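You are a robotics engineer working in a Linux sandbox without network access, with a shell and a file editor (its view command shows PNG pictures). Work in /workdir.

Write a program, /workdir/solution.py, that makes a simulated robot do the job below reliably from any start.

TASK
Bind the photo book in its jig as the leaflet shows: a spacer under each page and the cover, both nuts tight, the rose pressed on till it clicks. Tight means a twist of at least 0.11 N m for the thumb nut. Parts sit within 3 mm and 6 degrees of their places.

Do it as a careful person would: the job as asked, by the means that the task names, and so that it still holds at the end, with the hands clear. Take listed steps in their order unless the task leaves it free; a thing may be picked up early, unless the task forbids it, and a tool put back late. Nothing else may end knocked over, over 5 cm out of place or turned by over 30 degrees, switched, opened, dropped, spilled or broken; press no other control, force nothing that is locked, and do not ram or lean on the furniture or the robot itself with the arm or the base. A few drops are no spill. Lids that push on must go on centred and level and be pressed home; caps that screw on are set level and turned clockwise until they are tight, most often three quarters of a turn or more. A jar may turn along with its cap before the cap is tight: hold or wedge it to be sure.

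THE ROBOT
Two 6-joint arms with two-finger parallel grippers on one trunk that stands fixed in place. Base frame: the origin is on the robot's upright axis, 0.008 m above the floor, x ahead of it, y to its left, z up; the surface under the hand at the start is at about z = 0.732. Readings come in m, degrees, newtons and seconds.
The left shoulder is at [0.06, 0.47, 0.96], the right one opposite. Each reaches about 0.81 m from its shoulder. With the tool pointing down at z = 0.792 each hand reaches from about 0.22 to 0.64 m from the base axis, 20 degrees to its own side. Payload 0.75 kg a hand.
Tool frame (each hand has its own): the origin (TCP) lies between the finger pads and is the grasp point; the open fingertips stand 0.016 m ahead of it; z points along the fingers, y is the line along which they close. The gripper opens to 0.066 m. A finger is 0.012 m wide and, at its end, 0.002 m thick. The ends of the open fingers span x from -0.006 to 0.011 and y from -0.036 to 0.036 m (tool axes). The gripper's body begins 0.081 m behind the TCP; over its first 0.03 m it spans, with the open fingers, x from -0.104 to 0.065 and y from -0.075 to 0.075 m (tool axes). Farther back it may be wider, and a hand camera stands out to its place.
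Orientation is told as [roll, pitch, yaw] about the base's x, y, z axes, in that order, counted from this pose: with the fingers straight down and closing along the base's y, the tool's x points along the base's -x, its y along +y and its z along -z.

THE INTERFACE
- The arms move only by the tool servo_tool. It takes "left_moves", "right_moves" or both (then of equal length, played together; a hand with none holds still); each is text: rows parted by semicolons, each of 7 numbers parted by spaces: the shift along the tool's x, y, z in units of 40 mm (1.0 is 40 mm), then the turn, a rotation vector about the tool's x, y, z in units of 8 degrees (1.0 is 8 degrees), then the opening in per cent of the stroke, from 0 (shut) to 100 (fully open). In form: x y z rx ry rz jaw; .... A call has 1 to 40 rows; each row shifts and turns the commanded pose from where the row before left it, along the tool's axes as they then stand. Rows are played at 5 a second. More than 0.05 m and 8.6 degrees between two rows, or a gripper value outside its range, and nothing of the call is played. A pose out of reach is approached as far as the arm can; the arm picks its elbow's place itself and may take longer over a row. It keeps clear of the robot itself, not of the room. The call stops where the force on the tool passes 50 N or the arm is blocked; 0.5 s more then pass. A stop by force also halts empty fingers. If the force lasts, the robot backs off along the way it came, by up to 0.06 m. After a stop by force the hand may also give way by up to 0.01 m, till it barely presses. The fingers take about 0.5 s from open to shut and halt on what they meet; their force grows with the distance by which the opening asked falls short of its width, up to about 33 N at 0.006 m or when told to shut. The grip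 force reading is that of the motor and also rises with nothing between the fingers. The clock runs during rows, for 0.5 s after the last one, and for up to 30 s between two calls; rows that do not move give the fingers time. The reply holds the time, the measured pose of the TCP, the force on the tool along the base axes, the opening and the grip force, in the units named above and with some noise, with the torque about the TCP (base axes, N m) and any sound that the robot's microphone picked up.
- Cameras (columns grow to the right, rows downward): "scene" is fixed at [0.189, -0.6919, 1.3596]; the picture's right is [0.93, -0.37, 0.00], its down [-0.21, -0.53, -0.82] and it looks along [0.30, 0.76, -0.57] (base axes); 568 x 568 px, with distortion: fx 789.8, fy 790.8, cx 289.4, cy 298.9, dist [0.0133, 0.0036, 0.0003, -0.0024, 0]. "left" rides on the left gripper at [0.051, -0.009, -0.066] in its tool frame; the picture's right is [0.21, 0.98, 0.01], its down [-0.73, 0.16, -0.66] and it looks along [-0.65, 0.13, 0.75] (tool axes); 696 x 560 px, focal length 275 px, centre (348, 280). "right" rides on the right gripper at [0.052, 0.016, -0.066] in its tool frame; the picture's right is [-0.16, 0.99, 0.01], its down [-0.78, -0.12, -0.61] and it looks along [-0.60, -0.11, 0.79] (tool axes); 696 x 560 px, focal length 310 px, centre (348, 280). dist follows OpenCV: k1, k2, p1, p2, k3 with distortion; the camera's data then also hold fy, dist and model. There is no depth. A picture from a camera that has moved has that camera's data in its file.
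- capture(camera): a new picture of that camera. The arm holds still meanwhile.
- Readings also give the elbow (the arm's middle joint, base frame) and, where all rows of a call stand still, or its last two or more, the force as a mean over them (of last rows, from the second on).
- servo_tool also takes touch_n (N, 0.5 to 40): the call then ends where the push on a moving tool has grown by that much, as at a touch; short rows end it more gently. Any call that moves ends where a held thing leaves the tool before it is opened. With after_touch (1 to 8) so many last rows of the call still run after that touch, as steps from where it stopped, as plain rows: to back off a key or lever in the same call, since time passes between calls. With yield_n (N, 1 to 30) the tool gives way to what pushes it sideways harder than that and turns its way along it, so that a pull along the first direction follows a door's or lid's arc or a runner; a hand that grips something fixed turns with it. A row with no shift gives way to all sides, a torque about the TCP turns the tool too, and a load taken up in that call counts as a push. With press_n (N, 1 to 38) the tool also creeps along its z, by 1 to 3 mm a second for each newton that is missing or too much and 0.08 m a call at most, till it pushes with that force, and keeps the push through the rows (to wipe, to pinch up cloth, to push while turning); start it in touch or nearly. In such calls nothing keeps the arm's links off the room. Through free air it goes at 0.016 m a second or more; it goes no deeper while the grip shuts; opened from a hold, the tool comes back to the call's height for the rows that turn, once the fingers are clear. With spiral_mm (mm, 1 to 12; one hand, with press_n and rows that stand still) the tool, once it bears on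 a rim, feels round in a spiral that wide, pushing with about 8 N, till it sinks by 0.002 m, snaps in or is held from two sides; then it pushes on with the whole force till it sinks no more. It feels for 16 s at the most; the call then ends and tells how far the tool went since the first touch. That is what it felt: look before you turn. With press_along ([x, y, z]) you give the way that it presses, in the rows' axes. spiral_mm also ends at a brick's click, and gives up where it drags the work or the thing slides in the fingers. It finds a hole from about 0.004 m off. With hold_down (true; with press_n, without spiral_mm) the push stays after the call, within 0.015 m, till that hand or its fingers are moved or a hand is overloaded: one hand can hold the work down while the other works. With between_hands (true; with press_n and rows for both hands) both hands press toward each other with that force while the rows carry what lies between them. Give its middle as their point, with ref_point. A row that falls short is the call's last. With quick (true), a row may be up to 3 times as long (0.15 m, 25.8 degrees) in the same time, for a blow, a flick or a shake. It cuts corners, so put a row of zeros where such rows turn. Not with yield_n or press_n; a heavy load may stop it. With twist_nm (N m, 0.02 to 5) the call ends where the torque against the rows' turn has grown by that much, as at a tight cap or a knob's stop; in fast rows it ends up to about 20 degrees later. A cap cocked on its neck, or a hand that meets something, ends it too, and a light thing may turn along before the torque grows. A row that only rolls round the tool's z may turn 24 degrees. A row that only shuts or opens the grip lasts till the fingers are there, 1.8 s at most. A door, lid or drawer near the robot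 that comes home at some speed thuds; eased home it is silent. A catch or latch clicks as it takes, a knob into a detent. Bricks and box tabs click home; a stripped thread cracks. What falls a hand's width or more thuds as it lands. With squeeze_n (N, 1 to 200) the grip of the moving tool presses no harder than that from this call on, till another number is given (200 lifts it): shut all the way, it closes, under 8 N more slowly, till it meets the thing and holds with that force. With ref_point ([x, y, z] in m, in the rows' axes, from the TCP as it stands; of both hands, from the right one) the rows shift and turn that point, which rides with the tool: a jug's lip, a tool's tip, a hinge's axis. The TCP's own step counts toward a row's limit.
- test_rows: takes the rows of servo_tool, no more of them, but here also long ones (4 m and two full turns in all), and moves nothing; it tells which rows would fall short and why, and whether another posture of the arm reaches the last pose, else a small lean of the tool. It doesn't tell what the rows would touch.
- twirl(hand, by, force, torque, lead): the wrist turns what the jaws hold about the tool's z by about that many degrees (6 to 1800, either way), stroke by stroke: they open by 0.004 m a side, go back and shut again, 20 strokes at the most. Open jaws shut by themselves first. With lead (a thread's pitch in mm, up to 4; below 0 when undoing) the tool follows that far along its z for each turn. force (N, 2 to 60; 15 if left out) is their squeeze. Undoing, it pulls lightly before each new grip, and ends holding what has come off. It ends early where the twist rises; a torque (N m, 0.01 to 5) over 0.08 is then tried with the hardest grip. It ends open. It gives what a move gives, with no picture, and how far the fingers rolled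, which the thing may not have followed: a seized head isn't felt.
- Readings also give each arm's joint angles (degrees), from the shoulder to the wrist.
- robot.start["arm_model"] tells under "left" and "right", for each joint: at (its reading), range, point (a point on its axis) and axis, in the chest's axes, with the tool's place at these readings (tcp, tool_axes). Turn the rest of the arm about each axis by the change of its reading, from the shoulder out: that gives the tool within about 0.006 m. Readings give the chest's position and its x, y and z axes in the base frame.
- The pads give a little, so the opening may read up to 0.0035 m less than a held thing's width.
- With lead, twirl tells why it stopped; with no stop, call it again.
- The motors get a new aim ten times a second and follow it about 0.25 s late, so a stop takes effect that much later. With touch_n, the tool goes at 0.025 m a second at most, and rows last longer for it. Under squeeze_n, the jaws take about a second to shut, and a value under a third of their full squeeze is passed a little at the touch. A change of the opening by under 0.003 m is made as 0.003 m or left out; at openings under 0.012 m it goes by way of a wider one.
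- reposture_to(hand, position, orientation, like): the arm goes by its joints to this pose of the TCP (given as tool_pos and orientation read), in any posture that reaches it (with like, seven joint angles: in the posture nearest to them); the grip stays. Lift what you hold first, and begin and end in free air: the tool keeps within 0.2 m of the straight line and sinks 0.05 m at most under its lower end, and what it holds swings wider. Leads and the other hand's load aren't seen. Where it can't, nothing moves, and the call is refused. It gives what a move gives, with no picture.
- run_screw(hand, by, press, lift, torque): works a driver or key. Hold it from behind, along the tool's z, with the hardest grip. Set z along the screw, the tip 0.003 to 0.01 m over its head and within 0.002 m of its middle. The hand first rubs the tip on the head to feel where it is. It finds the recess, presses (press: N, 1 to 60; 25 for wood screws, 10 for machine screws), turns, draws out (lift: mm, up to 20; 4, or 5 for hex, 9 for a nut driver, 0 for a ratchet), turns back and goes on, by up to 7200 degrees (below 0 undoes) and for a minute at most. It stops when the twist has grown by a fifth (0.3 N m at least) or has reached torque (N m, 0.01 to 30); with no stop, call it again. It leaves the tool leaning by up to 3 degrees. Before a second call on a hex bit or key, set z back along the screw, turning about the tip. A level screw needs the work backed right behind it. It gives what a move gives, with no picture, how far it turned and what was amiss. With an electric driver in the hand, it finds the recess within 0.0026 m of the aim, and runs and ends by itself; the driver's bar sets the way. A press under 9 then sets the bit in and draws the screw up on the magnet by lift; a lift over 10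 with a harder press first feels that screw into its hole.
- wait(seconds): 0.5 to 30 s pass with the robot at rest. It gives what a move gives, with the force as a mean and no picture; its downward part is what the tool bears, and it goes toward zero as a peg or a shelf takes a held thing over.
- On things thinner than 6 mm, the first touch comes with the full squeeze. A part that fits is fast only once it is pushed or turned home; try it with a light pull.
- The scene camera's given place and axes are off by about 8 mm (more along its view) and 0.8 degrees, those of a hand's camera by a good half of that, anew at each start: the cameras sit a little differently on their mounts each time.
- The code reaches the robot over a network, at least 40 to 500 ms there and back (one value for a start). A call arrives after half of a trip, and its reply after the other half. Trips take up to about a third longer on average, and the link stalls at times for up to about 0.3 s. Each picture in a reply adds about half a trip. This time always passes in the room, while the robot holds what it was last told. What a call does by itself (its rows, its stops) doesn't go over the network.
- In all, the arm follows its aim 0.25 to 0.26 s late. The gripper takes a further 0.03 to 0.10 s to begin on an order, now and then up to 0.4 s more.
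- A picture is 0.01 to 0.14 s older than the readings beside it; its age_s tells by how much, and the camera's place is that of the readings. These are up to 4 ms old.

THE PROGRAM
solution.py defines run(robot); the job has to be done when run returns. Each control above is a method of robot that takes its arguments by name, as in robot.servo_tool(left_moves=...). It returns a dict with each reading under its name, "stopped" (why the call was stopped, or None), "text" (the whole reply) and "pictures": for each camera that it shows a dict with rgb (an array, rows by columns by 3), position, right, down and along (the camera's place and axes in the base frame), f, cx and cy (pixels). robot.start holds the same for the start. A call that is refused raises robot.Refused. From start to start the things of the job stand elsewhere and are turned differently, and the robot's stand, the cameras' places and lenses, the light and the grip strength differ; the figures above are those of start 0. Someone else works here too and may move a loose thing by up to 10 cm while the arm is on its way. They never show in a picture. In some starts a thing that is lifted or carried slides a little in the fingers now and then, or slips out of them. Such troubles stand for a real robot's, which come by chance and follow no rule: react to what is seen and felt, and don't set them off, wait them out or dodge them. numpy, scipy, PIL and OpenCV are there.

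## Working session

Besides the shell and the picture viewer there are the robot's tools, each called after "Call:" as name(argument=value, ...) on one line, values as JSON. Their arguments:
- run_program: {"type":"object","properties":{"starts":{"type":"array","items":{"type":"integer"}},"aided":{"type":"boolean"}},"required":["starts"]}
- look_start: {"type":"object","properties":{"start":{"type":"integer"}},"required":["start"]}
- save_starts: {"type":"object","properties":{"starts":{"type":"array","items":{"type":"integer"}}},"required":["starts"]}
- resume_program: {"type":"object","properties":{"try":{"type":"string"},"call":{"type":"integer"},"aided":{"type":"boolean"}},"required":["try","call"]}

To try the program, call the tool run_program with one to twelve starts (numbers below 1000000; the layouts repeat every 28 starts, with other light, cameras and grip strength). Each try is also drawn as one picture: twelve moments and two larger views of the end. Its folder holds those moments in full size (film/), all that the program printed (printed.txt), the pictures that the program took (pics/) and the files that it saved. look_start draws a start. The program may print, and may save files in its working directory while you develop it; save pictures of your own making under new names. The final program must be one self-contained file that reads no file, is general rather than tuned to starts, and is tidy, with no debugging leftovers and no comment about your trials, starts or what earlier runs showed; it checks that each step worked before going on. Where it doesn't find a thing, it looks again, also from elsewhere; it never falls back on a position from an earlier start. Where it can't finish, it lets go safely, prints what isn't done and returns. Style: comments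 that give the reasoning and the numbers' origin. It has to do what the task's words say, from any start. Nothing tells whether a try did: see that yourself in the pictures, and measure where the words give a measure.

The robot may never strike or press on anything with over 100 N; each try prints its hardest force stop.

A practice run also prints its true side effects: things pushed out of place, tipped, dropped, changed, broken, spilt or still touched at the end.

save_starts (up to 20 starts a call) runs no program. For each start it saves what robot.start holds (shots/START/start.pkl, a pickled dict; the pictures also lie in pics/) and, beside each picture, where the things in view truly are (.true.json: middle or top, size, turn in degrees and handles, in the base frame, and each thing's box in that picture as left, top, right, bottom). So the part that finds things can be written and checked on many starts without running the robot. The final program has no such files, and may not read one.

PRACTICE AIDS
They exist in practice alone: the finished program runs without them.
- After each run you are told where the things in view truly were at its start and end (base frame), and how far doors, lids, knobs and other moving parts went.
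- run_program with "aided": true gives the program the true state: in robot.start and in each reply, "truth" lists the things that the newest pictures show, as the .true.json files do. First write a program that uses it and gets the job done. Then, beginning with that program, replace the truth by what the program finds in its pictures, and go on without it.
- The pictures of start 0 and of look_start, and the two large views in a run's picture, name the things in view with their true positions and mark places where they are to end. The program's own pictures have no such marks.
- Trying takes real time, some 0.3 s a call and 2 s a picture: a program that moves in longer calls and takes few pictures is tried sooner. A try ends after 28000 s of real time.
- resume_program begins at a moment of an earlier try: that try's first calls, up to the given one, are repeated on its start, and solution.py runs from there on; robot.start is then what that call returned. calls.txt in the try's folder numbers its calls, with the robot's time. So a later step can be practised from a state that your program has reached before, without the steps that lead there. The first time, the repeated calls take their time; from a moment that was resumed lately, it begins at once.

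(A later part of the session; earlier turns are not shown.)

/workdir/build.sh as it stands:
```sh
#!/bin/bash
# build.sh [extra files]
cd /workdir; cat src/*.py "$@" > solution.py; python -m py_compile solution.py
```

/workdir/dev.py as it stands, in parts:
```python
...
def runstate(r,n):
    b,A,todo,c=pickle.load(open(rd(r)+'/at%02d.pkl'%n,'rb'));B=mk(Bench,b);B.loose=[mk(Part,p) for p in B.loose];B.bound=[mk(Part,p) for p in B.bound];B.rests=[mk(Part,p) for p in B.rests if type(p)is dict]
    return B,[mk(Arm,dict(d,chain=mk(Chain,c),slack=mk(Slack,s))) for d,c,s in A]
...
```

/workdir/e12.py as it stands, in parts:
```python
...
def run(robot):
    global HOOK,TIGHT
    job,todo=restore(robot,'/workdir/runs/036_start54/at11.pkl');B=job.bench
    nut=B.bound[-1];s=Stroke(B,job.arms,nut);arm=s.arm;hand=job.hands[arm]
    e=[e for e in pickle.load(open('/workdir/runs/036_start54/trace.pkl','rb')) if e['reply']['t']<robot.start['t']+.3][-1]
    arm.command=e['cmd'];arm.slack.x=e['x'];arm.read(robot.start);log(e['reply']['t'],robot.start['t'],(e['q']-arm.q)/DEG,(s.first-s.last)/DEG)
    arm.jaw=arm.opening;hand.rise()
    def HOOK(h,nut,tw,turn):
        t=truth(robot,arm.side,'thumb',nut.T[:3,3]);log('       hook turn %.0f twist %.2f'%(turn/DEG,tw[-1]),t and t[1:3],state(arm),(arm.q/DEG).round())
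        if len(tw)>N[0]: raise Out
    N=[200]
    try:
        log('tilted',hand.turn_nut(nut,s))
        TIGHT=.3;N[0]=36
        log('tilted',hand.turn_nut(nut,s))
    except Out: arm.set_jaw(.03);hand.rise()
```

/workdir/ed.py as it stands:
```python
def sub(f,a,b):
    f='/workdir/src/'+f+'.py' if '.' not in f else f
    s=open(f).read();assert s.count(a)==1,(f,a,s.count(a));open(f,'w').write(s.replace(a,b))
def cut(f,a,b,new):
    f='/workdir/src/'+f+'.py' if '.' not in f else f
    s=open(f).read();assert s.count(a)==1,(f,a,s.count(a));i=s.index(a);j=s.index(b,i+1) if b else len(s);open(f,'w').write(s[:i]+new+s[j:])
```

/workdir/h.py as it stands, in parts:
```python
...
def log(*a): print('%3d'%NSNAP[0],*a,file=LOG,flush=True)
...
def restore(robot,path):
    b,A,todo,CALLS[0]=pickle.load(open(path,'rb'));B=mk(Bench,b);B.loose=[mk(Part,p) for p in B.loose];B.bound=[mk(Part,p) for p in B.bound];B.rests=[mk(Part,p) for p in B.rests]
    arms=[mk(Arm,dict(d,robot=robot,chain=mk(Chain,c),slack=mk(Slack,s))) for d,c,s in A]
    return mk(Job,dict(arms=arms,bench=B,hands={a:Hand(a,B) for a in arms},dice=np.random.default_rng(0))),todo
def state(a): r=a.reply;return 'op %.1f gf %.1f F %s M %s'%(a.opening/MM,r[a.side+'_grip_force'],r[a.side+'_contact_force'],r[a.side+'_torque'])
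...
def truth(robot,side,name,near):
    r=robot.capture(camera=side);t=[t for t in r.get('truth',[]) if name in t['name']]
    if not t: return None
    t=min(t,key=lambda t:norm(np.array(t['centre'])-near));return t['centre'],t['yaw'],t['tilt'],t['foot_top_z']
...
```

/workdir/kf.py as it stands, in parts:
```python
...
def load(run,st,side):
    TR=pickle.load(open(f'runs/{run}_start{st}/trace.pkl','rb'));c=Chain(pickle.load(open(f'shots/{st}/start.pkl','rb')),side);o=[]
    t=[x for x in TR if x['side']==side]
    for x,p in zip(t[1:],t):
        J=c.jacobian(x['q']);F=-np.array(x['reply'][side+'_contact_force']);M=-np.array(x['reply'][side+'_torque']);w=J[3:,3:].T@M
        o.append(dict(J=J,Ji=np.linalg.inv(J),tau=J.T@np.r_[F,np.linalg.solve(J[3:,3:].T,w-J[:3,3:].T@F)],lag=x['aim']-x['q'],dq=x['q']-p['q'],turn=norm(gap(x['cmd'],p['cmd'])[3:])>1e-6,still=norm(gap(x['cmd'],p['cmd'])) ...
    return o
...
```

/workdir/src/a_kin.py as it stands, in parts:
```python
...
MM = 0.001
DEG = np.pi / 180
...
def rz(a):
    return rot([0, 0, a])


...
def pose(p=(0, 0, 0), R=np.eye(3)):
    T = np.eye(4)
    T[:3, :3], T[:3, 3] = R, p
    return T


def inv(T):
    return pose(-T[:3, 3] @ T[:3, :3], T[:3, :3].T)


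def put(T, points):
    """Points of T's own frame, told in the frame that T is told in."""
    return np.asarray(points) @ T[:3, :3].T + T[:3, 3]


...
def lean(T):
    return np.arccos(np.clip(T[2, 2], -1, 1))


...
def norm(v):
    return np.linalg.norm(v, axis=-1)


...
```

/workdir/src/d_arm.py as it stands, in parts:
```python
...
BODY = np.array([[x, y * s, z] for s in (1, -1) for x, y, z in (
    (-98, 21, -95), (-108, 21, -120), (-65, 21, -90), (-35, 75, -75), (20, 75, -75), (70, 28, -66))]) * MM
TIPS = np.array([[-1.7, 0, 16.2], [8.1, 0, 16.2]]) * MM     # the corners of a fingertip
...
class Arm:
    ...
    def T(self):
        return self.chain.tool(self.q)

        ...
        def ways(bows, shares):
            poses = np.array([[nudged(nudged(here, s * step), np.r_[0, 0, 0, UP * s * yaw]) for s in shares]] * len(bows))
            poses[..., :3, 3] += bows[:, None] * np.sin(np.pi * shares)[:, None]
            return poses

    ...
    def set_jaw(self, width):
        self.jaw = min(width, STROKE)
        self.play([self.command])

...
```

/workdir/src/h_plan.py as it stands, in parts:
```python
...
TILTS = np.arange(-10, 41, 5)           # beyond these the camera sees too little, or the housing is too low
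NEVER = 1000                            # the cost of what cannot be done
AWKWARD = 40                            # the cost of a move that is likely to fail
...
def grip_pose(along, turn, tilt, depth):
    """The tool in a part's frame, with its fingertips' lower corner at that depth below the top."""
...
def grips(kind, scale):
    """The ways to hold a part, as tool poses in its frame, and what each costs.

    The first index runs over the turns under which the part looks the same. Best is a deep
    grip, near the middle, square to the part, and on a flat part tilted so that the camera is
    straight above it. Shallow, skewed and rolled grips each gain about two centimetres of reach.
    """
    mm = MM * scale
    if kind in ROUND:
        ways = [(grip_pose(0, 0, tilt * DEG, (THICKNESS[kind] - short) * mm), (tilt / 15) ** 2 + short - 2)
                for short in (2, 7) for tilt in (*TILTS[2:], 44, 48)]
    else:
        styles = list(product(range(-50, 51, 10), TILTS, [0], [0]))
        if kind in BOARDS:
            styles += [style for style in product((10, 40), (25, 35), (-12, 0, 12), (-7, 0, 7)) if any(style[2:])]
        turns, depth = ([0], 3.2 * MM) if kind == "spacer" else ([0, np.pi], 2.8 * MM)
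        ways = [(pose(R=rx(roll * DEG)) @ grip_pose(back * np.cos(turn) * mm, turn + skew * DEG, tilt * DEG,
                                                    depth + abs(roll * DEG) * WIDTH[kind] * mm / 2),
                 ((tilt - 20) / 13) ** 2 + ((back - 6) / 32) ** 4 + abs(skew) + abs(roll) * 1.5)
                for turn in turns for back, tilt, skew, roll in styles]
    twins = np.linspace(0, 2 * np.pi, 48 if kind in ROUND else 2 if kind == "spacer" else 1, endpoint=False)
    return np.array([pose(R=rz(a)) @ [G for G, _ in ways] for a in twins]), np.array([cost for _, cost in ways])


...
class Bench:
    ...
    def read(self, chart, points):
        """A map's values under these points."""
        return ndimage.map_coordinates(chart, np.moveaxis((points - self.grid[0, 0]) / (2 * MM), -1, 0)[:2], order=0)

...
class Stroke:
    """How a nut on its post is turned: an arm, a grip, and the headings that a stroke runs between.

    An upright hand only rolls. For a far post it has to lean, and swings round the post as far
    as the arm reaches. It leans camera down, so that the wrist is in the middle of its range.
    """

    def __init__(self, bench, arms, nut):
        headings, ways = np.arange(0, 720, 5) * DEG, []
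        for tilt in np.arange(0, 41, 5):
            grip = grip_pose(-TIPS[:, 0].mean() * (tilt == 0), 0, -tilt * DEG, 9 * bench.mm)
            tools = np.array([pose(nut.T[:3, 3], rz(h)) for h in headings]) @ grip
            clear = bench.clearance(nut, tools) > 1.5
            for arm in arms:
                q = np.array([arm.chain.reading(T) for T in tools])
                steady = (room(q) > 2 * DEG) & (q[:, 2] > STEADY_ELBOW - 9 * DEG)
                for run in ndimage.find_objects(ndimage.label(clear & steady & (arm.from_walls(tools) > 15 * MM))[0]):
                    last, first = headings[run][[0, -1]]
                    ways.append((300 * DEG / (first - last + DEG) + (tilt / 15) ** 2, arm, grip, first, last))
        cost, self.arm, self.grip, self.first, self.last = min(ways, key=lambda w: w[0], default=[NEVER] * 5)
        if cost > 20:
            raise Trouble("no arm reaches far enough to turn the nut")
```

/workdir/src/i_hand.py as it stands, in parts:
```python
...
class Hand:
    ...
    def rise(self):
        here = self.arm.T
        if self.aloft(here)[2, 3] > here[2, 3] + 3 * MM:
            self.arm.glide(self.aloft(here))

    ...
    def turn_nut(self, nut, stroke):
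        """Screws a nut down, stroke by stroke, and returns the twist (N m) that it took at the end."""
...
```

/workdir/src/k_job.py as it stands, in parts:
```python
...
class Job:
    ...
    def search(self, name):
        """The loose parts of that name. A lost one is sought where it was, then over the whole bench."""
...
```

```bash
cd /workdir && sed -n '76,/^class Stroke/p' src/h_plan.py
```

```text
        if max(posts, default=0) < 0.65:
            raise Trouble("the back board with its posts was not found")
        self.book = self.seat = levelled(boards[np.argmax(posts)].T)
        self.scale = np.median([b.scale for b in boards])
        self.mm = MM * self.scale
        self.table = self.book[2, 3] - 3 * self.mm
        self.bound, self.loose = [Part("back", self.book)], []
        self.grid = level_grid(*BENCH, 2 * MM, self.table)
        self.spare = self.map_mat(views)
        for kind in self.COUNTS:
            self.update(views, kind)
        self.from_rails = self.map_rails(views)
        self.rests = [Part(p.name, levelled(p.T)) for p in self.loose if p.kind not in ROUND and self.on_rails(p)]

    def at(self, x, y, z):
        """A pose in the book, from nominal mm."""
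        return self.book @ pose(np.array([x, y, z]) * self.mm)

    def outline(self, part):
        return put(part.T, SHAPES[part.kind].rows[:, :3] * self.mm)

    @property
    def board(self):
        """The book's topmost board."""
        return [p for p in self.bound if p.kind in BOARDS][-1]

    @property
    def bare_posts(self):
        return SIDES[sum(p.kind == "nut" for p in self.bound):]

    def hide_all_above(self, part, view):
        for other in self.bound[self.bound.index(part) + 1:]:
            view.hide(self.outline(other))

    def place(self, kind):
        """Where the next part of a kind comes to rest when it is set on."""
        top = THICKNESS[kind] + ROUND.get(kind, 0)
        if kind == "rose":
            return levelled(self.board.T) @ pose(np.array([0, PEG_Y, top]) * self.mm)
        if kind == "nut":
            return self.at(HOLE_X * self.bare_posts[0], HOLE_Y, self.height + top)
        return self.at(0, HOLE_Y * (kind == "spacer"), self.height + top)

    def in_place(self, part):
        """The task allows 3 mm and 6 degrees."""
        off = gap(self.place(part.kind), part.T)
        if part.kind in ROUND:          # on the tip will do, since it is pressed down afterwards
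            return not part.lost and norm(off[:2]) < 3 * MM and abs(off[2]) < 4.5 * MM
        turned, tipped = wrap(heading(part.T) - heading(self.book)), lean(part.T)
        if part.kind == "spacer":       # it fits either way round, and is too narrow to show a roll
            turned, tipped = np.sin(turned), part.T[2, 0]
        return not part.lost and norm(off[:3]) < 3 * MM and np.hypot(turned, tipped) < 6 * DEG

    def on_rails(self, part):
        return part.T[2, 3] > self.table + RAIL_TOP * MM and lean(part.T) < 3 * DEG

    def on_book(self, part):
        return np.all(abs((inv(self.book) @ part.T)[:2, 3]) < [0.06, 0.035])

    def bind(self, part):
        """Counts a part as one of the book's. A flat one's height follows from the stack, better than from a picture."""
        part.seat = raised(inv(self.book) @ self.place(part.kind), -ROUND.get(part.kind, 0) * self.mm)
        if part.kind not in ROUND:
            part.T = pose([*part.T[:2, 3], self.place(part.kind)[2, 3]], rz(heading(part.T)))
        self.loose.remove(part)
        self.bound.append(part)

    def proud(self, part):
        """How far a nut or the rose stands above its seat on the cover."""
        return (part.T - self.book @ part.seat)[2, 3]

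    def shift_book(self, T):
        for part in self.bound:
            part.T = T @ inv(self.book) @ part.T
        self.book = T

    def book_seated(self):
        """The book has about 1.5 mm of play in the jig; on one of the jig's corners it leans by 3 degrees or more."""
        off = gap(self.seat, self.book)
        return norm(off[:2]) < 7 * MM and off[2] < 3.5 * MM and lean(self.book) < 2 * DEG and abs(off[5]) < 5 * DEG

    def with_stack(self, names):
        """A copy of the bench as it will be once these parts are on the book."""
        future = deepcopy(self)
        future.loose = [p for p in self.loose if p.kind in ROUND]
        for name in names:
            future.bound.append(Part(name, future.place(kind_of(name))))
        return future

    def update(self, views, kind, height=12 * MM, guesses=()):
        """Notes the loose parts of a kind that the pictures show at about that height above the mat."""
        def doubt(T):
            """Other jobs' things lie off the mat; and but on the book, a part rests on the mat or a rail."""
            foot = (put(T, SHAPES[kind].rows[:, :3] * [1, 1, 0] * self.mm - UP * THICKNESS[kind] * self.mm)[:, 2].min() - self.table) / MM
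            highest = 50 if norm(gap(self.book, T)[:2]) < 0.07 else 4 if lean(T) > 17 * DEG else 15
            ring = T[:3, 3] + [far * rz(a)[0] for a in range(12) for far in (0.03, 0.06)]
            return 0.3 * (not -6 < foot < highest) + 0.15 * (np.mean(self.read(self.spare, ring) > 0) < 0.1 and kind in ROUND)

        alike = [p for p in self.bound if p.kind == kind or (p.kind, kind) == ("back", "page")]
        left = self.COUNTS[kind] - sum(p.kind == kind for p in alike)
        fits = find(views, kind, self.scale, self.table + height, left,
                    lambda T: 1 if any(overlap(kind, p.T, T) for p in alike) else doubt(T), guesses)
        for fit in fits[::-1]:
            unique = self.COUNTS.get(fit.name, 1) == 1
            known = [p for p in self.loose if p.name == fit.name and (unique or overlap(kind, p.T, fit.T))]
            part = known[0] if known else Part(fit.name, fit.T)
            part.T, part.lost = self.stood(kind, fit.T), False
            self.loose = [p for p in self.loose if p not in known] + [part]

    def stood(self, kind, T):
        """A strip shows its roll poorly, and a round part its lean and height: what is nearly level is so."""
        top = self.table + THICKNESS[kind] * self.mm
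        if kind == "spacer" and abs(T[2, 1]) < 7 * DEG:
            return T @ pose(R=rx(-T[2, 1]))
        if kind not in ROUND:
            return T
        return pose([T[0, 3], T[1, 3], top if abs(T[2, 3] - top) < 4 * MM else T[2, 3]])

    def map_mat(self, views):
        """How far each spot of the mat is from anything. The mat is the plain area round the jig."""
        edges, seen = zip(*(level_edges(view, self.grid) for view in views))
        seen = np.sum(seen, 0)
        plain = (np.sum(np.abs(edges) > 0.45, 0) < 0.45 * seen) & (seen > 2)
        areas, _ = ndimage.label(ndimage.binary_opening(plain, iterations=3))
        round_jig = areas[(norm(self.grid - self.book[:3, 3]) < 0.14) & (areas > 0)]
        return ndimage.distance_transform_edt(np.isin(areas, round_jig)) * 2 * MM

    def map_rails(self, views):
        """How far each spot is from the rests, whose wood is much redder than the mat."""
        wood = count = 0
        for view in views:
            pixels = view.pixels(self.grid + UP * RAIL_TOP * MM)
            seen = view.sees(pixels) & (norm(view.T[:3, 3] - self.grid) < 2 * (view.T[2, 3] - self.table))
            warmth, mat = np.log(sample(view.rgb, pixels) + 8.0) @ [1, 0, -1], seen & (self.spare > 8 * MM)
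            if mat.any():
                wood, count = wood + (seen & (warmth > np.median(warmth[mat]) + 0.25)), count + seen
        wood = (wood > 0.6 * count) & (self.distances(JIG, self.book) > 6)
        for part in self.loose + self.bound:
            wood &= self.distances(SHAPES[part.kind], part.T) > (8 if part.kind in ROUND else 3)
        # The gaps where spacers hide the rails are closed.
        wood = ndimage.distance_transform_edt(ndimage.distance_transform_edt(~wood) < 12) >= 12
        return ndimage.distance_transform_edt(~wood) * 2 * MM - MM

    def distances(self, shape, T):
        """How far (mm) each spot of the mat is from a shape."""
        return shape.distance(put(inv(levelled(T)), self.grid) / self.mm)

    def read(self, chart, points):
        """A map's values under these points."""
        return ndimage.map_coordinates(chart, np.moveaxis((points - self.grid[0, 0]) / (2 * MM), -1, 0)[:2], order=0)

    def spots(self, part):
        """Poses in which a part can be put down, and what each costs.

        That is on bare mat, or for a board on the rails where another part lay. It is surest
        there if it lies just as a board did.
        """
        half = np.array([LENGTH[part.kind], WIDTH[part.kind]]) * self.mm / 2
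        outline = np.array([[x * half[0], y * half[1], 0] for x in np.linspace(-1, 1, 13) for y in np.linspace(-1, 1, 7)])
        places = self.grid[::5, ::5][self.spare[::5, ::5] > max(half[1], 22 * MM)] + UP * THICKNESS[part.kind] * self.mm
        free = self.spare > 4 * MM
        others = [p for p in self.loose if p is not part]
        for other in others:
            free &= self.distances(SHAPES[other.kind], other.T) > (22 if part.kind in ROUND else 10)
        found = []
        for turn in [0] if part.kind in ROUND else np.arange(0, 180 if part.kind == "spacer" else 360, 15) * DEG:
            found += [pose(p, rz(turn)) for p in places[self.read(free, places[:, None] + outline @ rz(turn).T).all(1)]]
        found = [found[i] for i in np.random.default_rng(0).permutation(len(found))[:500]]
        costs = [0] * len(found)
        for rest, turn in product(self.rests if part.kind in BOARDS else [], (0, 180, -22, 22, 158, 202)):
            T = rest.T @ pose(UP * (THICKNESS[part.kind] - THICKNESS[rest.kind]) * self.mm, rz(turn * DEG))
            if all(SHAPES[p.kind].distance(put(inv(p.T) @ T, outline) / self.mm * [1, 1, 0]).min() > 7 for p in others + self.bound):
                found.append(T)
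                costs.append(6 * (turn % 180 > 0) + 6 * (rest.kind == "spacer"))
        return np.reshape(found, (-1, 4, 4)), np.array(costs)

    def clearance(self, part, tools, at_book=False, opening=None):
        """For an array of tool poses: the room (mm) between other things and a hand that is shut on the part."""
        things = [(SHAPES[p.kind], p.T) for p in self.loose + ([] if at_book else self.bound) if p is not part]
        things.append((JIG, self.seat))
        fingers = finger_points(WIDTH[part.kind] * self.mm if opening is None else opening)
        fingers = fingers @ tools[..., :3, :3].swapaxes(-1, -2) + tools[..., None, :3, 3]
        least = np.full(fingers.shape[:-1], 20.0)
        for shape, T in things:
            outline = put(T, shape.rows[:, :3] * self.mm)
            near = np.all((fingers > outline.min(0) - [0.02, 0.02, 1]) & (fingers < outline.max(0) + 0.02), -1)
            least[near] = np.minimum(least[near], shape.distance(put(inv(T), fingers[near]) / self.mm) * self.scale)
        # Rails, and whatever held the fingers up before, are not known well enough to forbid a grip.
        height = (fingers[..., 2] - self.table) / MM
        beside_rails = (height < RAIL_TOP + 2) & (height.min(-1, keepdims=True) < RAIL_TOP - 2)
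        vague = [np.where(beside_rails, self.read(self.from_rails, fingers), 1)] + [norm(fingers - s) / 2 for s in part.snags]
        least = np.minimum(least, np.maximum(np.min(vague, 0) / MM, TIGHTEST)) * (height > -4.5)
        # Where the mat is not bare, the body has to pass over the book, the rests (17 mm high
        # with their boards) and, farther out, the things of other jobs (up to 35 mm).
        standing = self.bound[:1] + self.bound[-3:] + [p for p in self.loose if p.kind in ROUND]
        tops = np.vstack([self.outline(p)[::3] for p in standing])
        tops = (tops - tools[..., None, :3, 3]) @ tools[..., :3, :3]
        faces = np.unique(ConvexHull(BODY).equations.round(5), axis=0)
        over_book = (tops @ faces[:, :3].T + faces[:, 3]).max(-1).min(-1) / MM - 2
        body = BODY @ tools[..., :3, :3].swapaxes(-1, -2) + tools[..., None, :3, 3]
        ground = np.select([self.read(self.spare, body) > 20 * MM, norm(body[..., :2] - self.book[:2, 3]) < 0.28], [1, 17], 35)
        over_rest = (body[..., 2] - self.table) / MM - ground
        return np.min([least.min(-1), over_book, over_rest.min(-1)], 0)

    @property
    def height(self):
        """Of the stack on the back board, in nominal mm."""
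        return sum(THICKNESS[p.kind] for p in self.bound[1:] if p.kind not in ROUND)


class Move:
    """The cheapest next move toward a goal: an arm, a grip, and where the part is to go.

    Often no single grip is in reach both at the part and at the book, as for a page that lies
    the wrong way round at the far side. Then the part is put down on the way, once or twice,
    and stop is True. Costs are tables over arms and grips.
    """

    STOP = 12           # what putting a part down is worth, against awkward grips

    def __init__(self, bench, arms, part, goal, dice, must_stop=False):
        G, own = grips(part.kind, bench.scale)
        whole_book = part in bench.bound
        if whole_book:                  # it is taken squarely, and down to its back board
            G, own = raised(G[:, own < 10], 0.4 * MM - bench.height * bench.mm), own[own < 10]

        def costs(T, at_goal=False):
            table = np.array([reach_cost(arm, T @ G, at_goal) for arm in arms])
            usable = table.min(0) < NEVER
            table[:, usable] += room_cost(bench.clearance(part, T @ G[usable], at_goal or whole_book))
            return table

        # A spacer's holes let it slant by 12 degrees on the posts. 7 toward the robot gain 2 cm of reach.
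        rolls, mouths = (0, 4, 7) if part.kind == "spacer" else (0,), pose(-UP * THICKNESS[part.kind] * bench.mm)
        slants = [mouths @ pose(R=rx(np.sign(goal[0, 1]) * roll * DEG)) @ inv(mouths) for roll in rolls]
        by_slant = np.array([costs(goal @ slant, True) + roll for slant, roll in zip(slants, rolls)])
        taking, leaving = costs(part.T) + NEVER * part.leans, by_slant.min(0)
        first = taking.min(1) + own + dice.random((len(arms), len(own))) * 2 * part.mishaps     # vary what failed
        last = leaving.min(1) + own
        self.least = last.min()         # the cost that remains however well the part lies
        total, self.to, self.stop = first + last + NEVER * must_stop, goal, False
        may_pay = first.min() + self.STOP + 2 * last.min() < min(total.min(), NEVER)
        spots, tolls = bench.spots(part) if may_pay and not whole_book else ([], [])
        if len(spots):
            there = np.stack([reach_cost(arm, spots[:, None, None] @ G[::1 + len(G) // 12]).min(1) for arm in arms], 1)
            there += own + tolls[:, None, None] / 2
            onward = self.STOP + (there + last).min((1, 2))
            last = np.minimum(last, (there + onward[:, None, None]).min(0))
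            for k in np.argsort((first + there).min((1, 2)) + (there + last).min((1, 2)))[np.arange(12) ** 2 % len(spots)]:
                exact = costs(spots[k])
                via = first + exact.min(1) + own + self.STOP + tolls[k] + (exact.min(1) + own + last).min()
                if via.min() < total.min():
                    total, self.to, self.stop, leaving = via, spots[k], True, exact
        a, g = np.unravel_index(total.argmin(), total.shape)
        self.part, self.arm, self.cost = part, arms[a], total[a, g]
        self.grip = G[taking[a, :, g].argmin(), g]
        # Of the turns under which the part looks the same, the one that suits the arm there.
        turn = leaving[a, :, g].argmin()
        self.twin, self.slant = G[turn, g] @ inv(self.grip), slants[by_slant[:, a, turn, g].argmin()]
        self.tool = goal @ self.slant @ G[turn, g]


class Shove:
    """How a spacer that no grip fits is freed: an arm, the hand's first pose, and its shift.

    One that leans on a rail is pinched by an end and drawn off it. One that lies against a
    neighbour is pushed lengthwise with the fingertips, until its end stands out by two fingers' width.
    """

    def __init__(self, bench, arms, part):
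        self.part, self.opening = part, (24 if part.leans else 3) * MM
        level = levelled(part.T @ pose(-UP * THICKNESS["spacer"] / 2 * bench.mm))
        level[2, 3] = bench.table
        ways = []
        for end, turn, tilt in product(SIDES, (0, np.pi), TILTS[:7] * DEG):
            if part.leans:
                tool = level @ grip_pose(end * 44 * bench.mm, turn, tilt, -2 * MM)
                shift, later = level[:3, 1] * -np.sign(part.T[2, 1]) * 14 * MM, 0
            else:
                top = put(part.T, [end * 55 * bench.mm, 0, 0])[2] - bench.table
                tool = level @ grip_pose(end * (55 * bench.mm + 13 * MM), turn, tilt, -max(top - 8 * MM, MM))
                shift = level[:3, 0] * -end * 32 * MM
                ends = np.array([grip_pose(x * bench.mm, 0, 0, 3 * MM) for x in (-46, 46)])
                later = room_cost(bench.clearance(part, pose(shift * 0.75) @ part.T @ ends)).min()
            tools = np.array([pose(share * shift) @ tool for share in (0, 0.5, 1)])
            cost = later + room_cost(bench.clearance(part, tools, opening=self.opening).min() + 2) + (tilt / (10 * DEG)) ** 2
            ways += [(cost + reach_cost(arm, tools).max(), arm, tool, shift) for arm in arms]
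        self.cost, self.arm, self.tool, self.shift = min(ways, key=lambda w: w[0])
        self.cost += 2 * Move.STOP * (1 + part.shoves)


class Drag:
    """How a board that no grip fits is slid sideways under the fingertips: as for a Shove.

    It is taken a little too far and then back, which leaves a finger's room to any neighbour
    that it meets. On a rest it goes toward the neighbours, or it would run off the rails.
    """

    TOO_FAR = 10 * MM

    def __init__(self, bench, arms, part):
        self.part, level, ways = part, levelled(part.T), []
        G, own = grips(part.kind, bench.scale)

        def ahead(parts, side):
            """How far on that side (m) those of the parts lie that are in the board's way."""
            places = put(inv(level), np.reshape([p.T[:3, 3] for p in parts], (-1, 3))) * side
            return places[(abs(places[:, 0]) < 0.06) & (abs(places[:, 1] - 0.12) < 0.09), 1]

        for side, far in product(SIDES, np.array([2, 12, 25]) * MM):
            way, point = level[:3, 1] * side, np.array([0, 17 * side, 10])
            # If one drag is not enough, each further one counts as a stop does.
            later = min(k * Move.STOP + (reach_cost(arm, pose((k + 1) * far * way) @ part.T @ G) + own).min()
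                        for k in range(4) for arm in arms)
            between = ahead(bench.loose + bench.bound, side).min(initial=1) - WIDTH[part.kind] * bench.mm
            pushing = max(far + self.TOO_FAR - between, 0) / MM
            falls = part.T[2, 3] > bench.table + RAIL_TOP * MM and not len(ahead([p for p in bench.rests if p.kind in BOARDS], side))
            top = (point - UP * SHAPES[part.kind].distance(point)) * bench.mm
            tools = pose(put(part.T, top)) @ [[grip_pose(0, turn * DEG, tilt * DEG, 0) for tilt in TILTS] for turn in range(0, 360, 30)]
            ends = np.array([tools, pose((far + self.TOO_FAR) * way) @ tools])
            for arm in arms:
                cost = (reach_cost(arm, ends) + room_cost(bench.clearance(part, tools, opening=0))).max(0) + (TILTS / 15) ** 2
                ways.append((cost.min() + later + pushing + NEVER * falls, arm, tools.reshape(-1, 4, 4)[cost.argmin()], far * way))
        self.cost, self.arm, self.tool, self.shift = min(ways, key=lambda w: w[0])
        self.cost += 2 * Move.STOP * (1 + part.shoves)


class Stroke:
```

```bash
cd /workdir && cp -r src src_bak38 && python - <<'E'
from ed import *
sub('src/h_plan.py','''    as the arm reaches. It leans camera down, so that the wrist is in the middle of its range.
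    """
''','''    as the arm reaches. It leans camera down, so that the wrist is in the middle of its range.
    The pads drive the nut best on its eight flats, so a stroke should be longer than 45 degrees.
    """
''')
sub('src/h_plan.py','for tilt in np.arange(0, 41, 5):\n            grip = grip_pose(-TIPS','for tilt in ROUND_TILTS:\n            grip = grip_pose(-TIPS')
sub('src/h_plan.py','''                    ways.append((300 * DEG / (first - last + DEG) + (tilt / 15) ** 2, arm, grip, first, last))''','''                    span = (first - last) / DEG
                    ways.append((300 / (span + 1) + 5 * (span < 51) + (tilt / 15) ** 2, arm, grip, first, last))''')
sub('src/h_plan.py','np.arange(0, 720, 5) * DEG, []','np.arange(0, 720, 2.5) * DEG, []')
sub('src/h_plan.py','if cost > 20:','if cost > 30:')
sub('src/h_plan.py','for short in (2, 7) for tilt in (*TILTS[2:], 44, 48)]','for short in (2, 7) for tilt in ROUND_TILTS]')
sub('src/h_plan.py','NEVER = 1000  ','ROUND_TILTS = (*TILTS[2:], 44, 48)      # nuts and the rose stand higher\nNEVER = 1000  ')
E
cat > t20.py <<'E'
from dev import *
for r in ('036_start54','036_start53','036_start52','036_start51','036_start63'):
  B,A=runstate(r,12)
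  for nut in B.bound[-2:]:
    t=time.time();s=Stroke(B,A,nut);arm=s.arm
    tools=np.array([pose(nut.T[:3,3],rz(h)) for h in np.linspace(s.last,s.first,5)])@s.grip
    body=np.array([put(inv(B.book),put(T,BODY)) for T in tools])/MM
    print(r,arm.side,'span %.0f tilt %.0f dist %.0f'%((s.first-s.last)/DEG,180-lean(s.grip)/DEG,1000*norm((nut.T[:3,3]-arm.chain.shoulder)[:2])),'%.1fs'%(time.time()-t),body[[0,2,4],5].round(),B.height)
E
python t20.py | tr -d '\n' | sed 's/036_/\n/g'; cat src/f_parts.py
```

```text
start54 right span 53 tilt 48 dist 718 1.6s [[ 25. -87.  46.] [ 73. -80.  46.] [113. -53.  46.]] 35
start54 left span 75 tilt 30 dist 667 1.6s [[-133.   31.   77.] [-120.  -32.   77.] [ -71.  -73.   77.]] 35
start53 right span 63 tilt 25 dist 661 1.6s [[ 20. -75.  86.] [ 71. -69.  86.] [112. -38.  86.]] 35
start53 left span 55 tilt 35 dist 692 1.6s [[-136.   12.   69.] [-121.  -34.   69.] [ -87.  -68.   69.]] 35
start52 right span 120 tilt 15 dist 613 1.6s [[-29. -39. 101.] [ 55. -66. 101.] [119.  -6. 101.]] 35
start52 right span 80 tilt 25 dist 652 1.6s [[-69. -70.  86.] [ -3. -71.  86.] [ 47. -29.  86.]] 35
start51 right span 338 tilt 0 dist 585 1.5s [[  6.  89. 121.] [ 52. -54. 121.] [ 35.  95. 121.]] 35
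start51 right span 107 tilt 20 dist 628 1.6s [[-85. -57.  94.] [ -3. -65.  94.] [ 52.  -4.  94.]] 35
start63 left span 112 tilt 10 dist 609 1.6s [[-33.  67. 106.] [-44. -10. 106.] [ 15. -62. 106.]] 35
start63 left span 337 tilt 0 dist 559 1.6s [[  26.   65.  118.] [-101.  -14.  118.] [  39.   39.  118.]] 35# ------------------------------------------------------------------------------- parts

# The kit's nominal sizes in mm, measured from close pictures; its true scale is fitted.
# A flat part's frame lies in its top face, x along its length, y toward its holes.
HOLE_X, HOLE_Y, POST_TOP = 36, 20, 44.2
PEG_Y, PEG_HEIGHT = -8.05, 5
PETALS, PETALS_Z = 11.4, -4.5           # from any side the blossom looks as large as a disc of this radius
SIDES = (1, -1)
BOARD = (0, 0, 55, 29, -3, 0, 0)
PHOTO_FRAME = [(0, -10, 45, 15, 0, 4, 0)] + [(21.7 * s, -10, 19.05, 10.9, 4.05, 4.05, 1) for s in SIDES]
HOLES = [(HOLE_X * s, HOLE_Y, 2.9, 0, 0, 0) for s in SIDES]
POSTS = [(HOLE_X * s, HOLE_Y, r, low, top, 0) for s in SIDES for r, low, top in ((2.5, 0, 41), (1.5, POST_TOP, POST_TOP))]
SHAPES = {
    "page": Shape([BOARD] + PHOTO_FRAME, HOLES),
    "back": Shape([BOARD] + PHOTO_FRAME, POSTS),
    "cover": Shape([BOARD] + [(33.1 * s, -9.35, 15.4, 13.8, 0, 0, -1) for s in SIDES]
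                   + [(x * s, -9.4, 6.35, 11.8, 0, 0, 1) for s in SIDES for x in (25.95, 40.2)], HOLES),
    "spacer": Shape([(0, 0, 55, 8, -4, 0, -1)], [(HOLE_X * s, 0, 3, 0, 0, 0) for s in SIDES]),
    "nut": Shape([], [(0, 0, 9.35, -12, 0, 0), (0, 0, 2.55, 0, 0, 0)]),
    "rose": Shape([], [(0, 0, PETALS, PETALS_Z, PETALS_Z, -1)]),
}
JIG = Shape([(55 * s, 28 * t, 14, 14, -3, 2.8, 0) for s in SIDES for t in SIDES])
RAIL_TOP = 9.5                          # of the wooden rests that the flat parts lie on
LENGTH = {"back": 110, "page": 110, "cover": 110, "spacer": 110, "nut": 18.7, "rose": 20.6}
WIDTH = {"back": 58, "page": 58, "cover": 58, "spacer": 16, "nut": 18.7, "rose": 20.6}
THICKNESS = {"back": 3, "page": 3, "cover": 3, "spacer": 4, "nut": 12, "rose": 16}
BOARDS = ("back", "page", "cover")
ROUND = {"nut": 3.9, "rose": 1.7}       # how far short of their seats these stay when merely set on
HUES = {"pink": 342, "blue": 211, "yellow": 41, "green": 133}       # of the pages' frames, in degrees


class Part:
    """A part and where it was last seen. A page goes by its colour, any other part by its kind."""

    def __init__(self, name, T):
        self.name, self.kind, self.T = name, kind_of(name), T
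        self.lost, self.mishaps, self.shoves = False, 0, 0
        self.snags = []                 # where something held the fingers up beside it
        self.seat = np.eye(4)           # once it is bound: where it belongs, in the book's frame

    @property
    def leans(self):
        """On a long edge, so steeply that a finger would meet the mat before the part."""
        return self.kind == "spacer" and abs(self.T[2, 1]) > np.sin(17 * DEG)


def kind_of(name):
    return "page" if name in HUES else name


def overlap(kind, A, B):
    """Whether two poses are too near each other to be two parts of a kind. In the book, these are 7 mm apart."""
    return np.all(abs((inv(A) @ B)[:3, 3]) < np.array([LENGTH[kind] / 2, WIDTH[kind] * 0.7, THICKNESS[kind] + 1]) * MM)
```

```bash
cd /workdir && cat > t21.py <<'E'
import glob,re,numpy as np
for f in sorted(glob.glob('runs/03[3-6]_*/log.txt')):
    cur=None
    for l in open(f):
        if m:=re.search(r'tighten (\w+) tilt (\d+) span (\d+)',l): cur=[m.groups(),[]]
        elif cur and (m:=re.search(r'stroke \[([-\d ]+)\]',l)): cur[1].append([int(x) for x in m[1].split()])
        elif cur and (m:=re.search(r'twist ([\d.]+) proud (\S+)',l)):
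            p=[max(s) for s in cur[1]]
            if int(cur[0][1])>=15 and len(p)>8: print(f[5:-8],*cur[0],len(p),'free %.1f'%np.mean(p[:len(p)//2]),p[-9:],m[1],m[2])
            cur=None
E
python t21.py
cat > e12.py <<'E'

class Out(Exception): pass
def run(robot):
    global HOOK,TIGHT
    job,todo=restore(robot,'/workdir/runs/036_start54/at11.pkl');B=job.bench
    nut=B.bound[-1];arm=job.arms[1];hand=job.hands[arm]
    tr=[e for e in pickle.load(open('/workdir/runs/036_start54/trace.pkl','rb')) if e['reply']['t']<robot.start['t']+.3]
    for a in job.arms:
        e=[e for e in tr if e['side']==a.side][-1];a.command=e['cmd'];a.slack.x=e['x'];a.read(robot.start);a.jaw=a.opening
    hand.rise()
    s=Stroke(B,[arm],nut);log((s.first-s.last)/DEG,lean(s.grip)/DEG)
    def HOOK(h,nut,tw,turn):
        t=truth(robot,arm.side,'thumb',nut.T[:3,3]);log('       hook turn %.0f twist %.2f'%(turn/DEG,tw[-1]),t and t[1:3],state(arm),(arm.q/DEG).round())
        if len(tw)>N[0]: raise Out
    N=[70]
    try:
        log('tilted',hand.turn_nut(nut,s))
        TIGHT=.3;N[0]=36
        log('tilted',hand.turn_nut(nut,s))
    except Out: arm.set_jaw(.03);hand.rise()
E
./build.sh h.py e12.py
```

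```text
033_start1 right 25 80 30 free 3.7 [4, 5, 3, 1, 7, 1, 7, 7, 24] 0.170 -0.15
033_start10 right 15 105 23 free 1.3 [2, 2, 3, 8, 5, 1, 4, 8, 24] 0.170 -0.70
033_start28 right 20 80 28 free 1.6 [1, 1, 5, -2, 0, 6, 4, 14, 36] 0.170 -0.52
033_start30 left 25 80 24 free 2.2 [4, 0, 4, 5, 3, 5, 3, 6, 22] 0.170 0.21
033_start36 right 25 60 35 free 2.9 [3, 3, 3, 0, 3, 6, 4, 9, 20] 0.170 -0.80
033_start36 left 25 70 30 free 0.9 [4, 2, 2, 1, 2, 6, 1, 6, 25] 0.170 -0.49
033_start38 right 15 105 23 free 2.0 [7, 5, 3, 4, 5, 3, 1, 6, 26] 0.170 -1.25
033_start40 left 25 70 36 free 1.1 [2, -1, -1, 3, 3, 1, 1, 17, 23] 0.170 0.35
033_start40 left 15 130 19 free 2.8 [5, 10, 3, 4, 8, 5, 4, 5, 24] 0.170 -0.13
034_start18 right 20 85 27 free 4.4 [2, 4, 1, 0, 2, 2, 3, 13, 24] 0.170 -1.53
034_start18 left 20 105 22 free 3.5 [2, 7, 3, 7, 3, 13, 6, 2, 28] 0.170 0.20
034_start19 right 15 100 20 free 1.9 [3, 3, 3, 2, 2, 3, 4, 5, 23] 0.170 1.15
034_start19 left 15 130 15 free 1.1 [4, 0, 3, 1, 3, 2, 4, 6, 23] 0.170 -0.16
034_start20 left 20 105 22 free 3.4 [5, 0, 3, 2, 3, 3, 1, 13, 26] 0.170 0.25
034_start22 left 15 90 23 free 3.5 [4, 5, 1, 7, -1, 3, 1, 6, 24] 0.170 -0.02
034_start27 right 20 100 20 free 2.7 [2, -3, 2, -1, 0, 0, 4, 19, 23] 0.170 -1.27
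034_start27 left 20 80 24 free 2.8 [4, 3, 6, 7, 4, 2, 7, 6, 28] 0.170 0.03
034_start30 left 25 80 24 free 3.8 [2, 3, -1, 4, 6, 6, 2, 7, 22] 0.170 0.01
034_start44 right 30 70 27 free 1.7 [6, 3, 3, 1, 4, -1, 5, 6, 48] 0.170 -0.36
034_start44 left 20 50 38 free 1.2 [-1, -6, 2, 2, -2, 5, 2, 15, 36] 0.170 -1.02
036_start51 right 20 105 22 free 4.6 [7, 4, 5, 6, 2, 7, 2, 18, 23] 0.170 -0.43
036_start52 right 15 115 22 free 2.4 [6, -1, 2, 4, -1, 3, 5, 18, 18] 0.170 0.12
036_start52 right 25 75 33 free 1.9 [3, 4, 1, -1, 4, 0, 1, 3, 24] 0.170 -0.16
036_start53 right 30 85 25 free 3.2 [9, 2, 7, 1, 7, 2, 1, 16, 21] 0.170 -1.28
036_start53 left 35 50 49 free 2.5 [3, 6, 5, 16, 20, 19, 19, 17, 24] 0.170 -0.63
036_start54 left 40 30 81 free 1.2 [7, 10, 11, 8, 8, 19, 11, 12, 25] 0.170 -0.28
036_start54 left 30 75 30 free 3.0 [1, 1, 4, 12, 18, 15, 12, 17, 20] 0.170 -0.02
036_start63 left 15 125 16 free 5.0 [6, 0, 0, 5, 7, 2, 1, 10, 22] 0.170 0.38
```

Call:
resume_program(try="036_start54", call=1110, aided=true)

```text
start 54: the program ran to its end; ended at 2370 s after 219 calls; force stops 0; side effects: the hand isn't clear of flip nut; picture: runs/039_start54/film.png
truly, at the start (base frame, m): spacer strip middle [0.406, 0.096, 0.747], turned 0.0 degrees; book page middle [0.581, 0.24, 0.749], turned -79.0 degrees; spacer strip middle [0.431, 0.043, 0.747], turned 0.0 degrees; book page middle [0.491, 0.22, 0.749], turned -68.0 degrees; spacer strip middle [0.403, 0.028, 0.747], turned -1.0 degrees; book page middle [0.401, 0.2, 0.749], turned -66.0 degrees; spacer strip middle [0.409, -0.041, 0.747], turned -16.0 degrees; book page middle [0.509, -0.15, 0.748], turned 110.0 degrees; spacer strip middle [0.418, -0.084, 0.747], turned 1.0 degrees; book cover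 middle [0.416, -0.193, 0.749], turned 110.0 degrees; thumb nut middle [0.676, 0.16, 0.741], turned 30.0 degrees; thumb nut middle [0.629, -0.048, 0.741], turned -3.0 degrees; rose button middle [0.619, -0.232, 0.743], turned 5.0 degrees; board rest middle [0.493, 0.224, 0.74], turned -78.0 degrees; board rest middle [0.47, -0.175, 0.74], turned -57.0 degrees; board rest middle [0.401, -0.002, 0.74], turned -4.0 degrees
truly, at the end (base frame, m): book page middle [0.578, 0.037, 0.745], turned -84.0 degrees; book page middle [0.578, 0.036, 0.752], turned -84.0 degrees; book page middle [0.578, 0.037, 0.759], turned -84.0 degrees; book page middle [0.578, 0.037, 0.766], turned -84.0 degrees; book cover middle [0.578, 0.037, 0.773], turned -85.0 degrees; thumb nut middle [0.601, 0.003, 0.777], turned -118.0 degrees; thumb nut middle [0.629, -0.048, 0.741], turned -3.0 degrees; rose button middle [0.619, -0.232, 0.743], turned 5.0 degrees; book back board middle [0.578, 0.036, 0.758], turned -84.0 degrees; board rest middle [0.401, -0.002, 0.74], turned -4.0 degrees; board rest middle [0.471, -0.175, 0.74], turned -57.0 degrees; board rest middle [0.494, 0.224, 0.74], turned -79.0 degrees; book leaflet middle [0.843, 0.135, 0.868], turned -84.0 degrees; pink mailer left front ear middle [0.383, -0.453, 0.737], turned to -0.0 degrees (shut 90.0, open 0.0); lace reel middle [0.692, -0.267, 0.744], turned 81.0 degrees; pink mailer left wall top middle [0.435, -0.378, 0.737], turned to -0.0 degrees (shut 90.0, open 0.0)
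truly, parts that move: pink mailer left front ear turns from 90 (shut) to 0 (open) degrees: -0 at the start, -0 to -0 on the way, -0 at the end; pink mailer left wall top turns from 90 (shut) to 0 (open) degrees: -0 at the start, -0 to -0 on the way, -0 at the end
```

```bash
cd /workdir; grep -E 'hook|tilted' runs/039_start54/log.txt | sed -E 's/^ *([0-9]+) +hook turn ([0-9]+) twist ([-0-9.]+) \(([-0-9.]+), ([0-9]+)\) op ([0-9.]+).*/\2:\3:\4:\6/' | tr '\n' ' ' | cut -c1-3000; echo; grep -v hook runs/039_start54/log.txt | grep -E 'see|book|nohome' | head -14
```

```text
328:-0.01:57.0:17.4 310:0.03:39.0:17.4 292:-0.06:22.0:17.4 328:0.00:5.0:17.2 310:-0.05:-13.0:16.9 292:-0.07:-31.0:17.2 328:0.09:-50.0:16.4 319:0.04:-59.0:16.4 310:0.02:-68.0:16.4 301:-0.04:-75.0:16.4 292:0.09:-78.0:16.9 336:0.17:-85.0:16.4 328:0.14:-87.0:16.9 319:0.10:-89.0:17.4 310:0.07:-89.0:17.2 301:0.01:-89.0:16.6 292:0.05:-89.0:16.1 328:0.19:-93.0:16.4 319:0.09:-95.0:16.9 310:0.06:-95.0:17.4 301:0.08:-96.0:17.2 292:-0.09:-94.0:16.4 336:0.02:-94.0:16.4 328:0.06:-96.0:16.4 310:0.05:-97.0:17.4 292:-0.09:-98.0:16.6 328:0.09:-98.0:16.1 319:0.11:-100.0:16.6 310:0.05:-101.0:17.2 301:0.06:-102.0:17.4 292:-0.04:-102.0:16.9 328:0.07:-102.0:16.1 319:0.08:-103.0:16.4 310:0.07:-104.0:16.9 301:0.14:-105.0:17.4 292:0.08:-105.0:17.2 336:0.03:-105.0:16.9 328:-0.04:-104.0:16.4 319:0.16:-105.0:16.1 310:0.05:-106.0:16.9 301:0.08:-107.0:17.2 292:0.00:-107.0:17.2 336:0.10:-107.0:17.2 328:-0.06:-107.0:16.6 319:0.00:-107.0:16.1 310:0.07:-108.0:16.4 301:0.17:-109.0:17.2 292:0.01:-110.0:17.4 336:0.08:-110.0:17.2 328:0.02:-110.0:16.9 319:0.08:-110.0:16.1 310:0.09:-111.0:16.4 301:0.14:-112.0:16.9 292:0.08:-112.0:17.4 336:0.17:-112.0:17.4 328:0.08:-112.0:16.9 319:0.03:-112.0:16.4 310:0.15:-113.0:16.4 301:0.13:-114.0:16.9 292:0.09:-115.0:17.4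 336:0.13:-115.0:17.4 328:0.08:-115.0:17.2 319:-0.04:-114.0:16.4 310:0.11:-115.0:16.1 301:0.09:-116.0:16.6 292:0.10:-117.0:17.2 336:0.15:-118.0:17.2 328:0.05:-118.0:17.2 

  0     see nut [ 0.44 -0.18  0.54  0.08 -0.24  0.  ] z47.26 q0.92
  1     see nut [ 0.04  0.19  0.12  0.11 -0.11  0.  ] z47.38 q0.98
  2     book [-0.24 -1.26  0.7   0.07  0.05  0.14] q0.96
  3     see nut [-0.58  0.9  -0.22  0.09 -0.15 -0.  ] z46.47 q0.97
  4     book [-0.27  1.21 -0.2   0.09  0.11  0.04] q0.95
  5     see nut [ 0.09 -0.55 -0.16 -0.02 -0.16 -0.  ] z46.54 q0.96
  6     book [ 0.49 -0.06 -0.15  0.06  0.19 -0.31] q0.94
  7     see nut [ 0.09 -0.14  0.04 -0.01 -0.12 -0.  ] z46.73 q0.97
  8     book [-0.32 -0.08  0.13  0.05  0.21  0.5 ] q0.92
  9     see nut [ 0.19 -0.03 -0.05  0.05 -0.17  0.  ] z46.54 q0.97
 10     book [ 0.75  0.05 -0.16  0.04  0.21 -0.27] q0.93
 11     see nut [-0.04 -0.4  -0.18  0.06 -0.11 -0.  ] z46.53 q0.96
 12     book [-0.56 -0.42 -0.04  0.06  0.21  0.24] q0.92
 13     see nut [ 0.15  0.38  0.13 -0.02 -0.07 -0.  ] z46.74 q0.95
```

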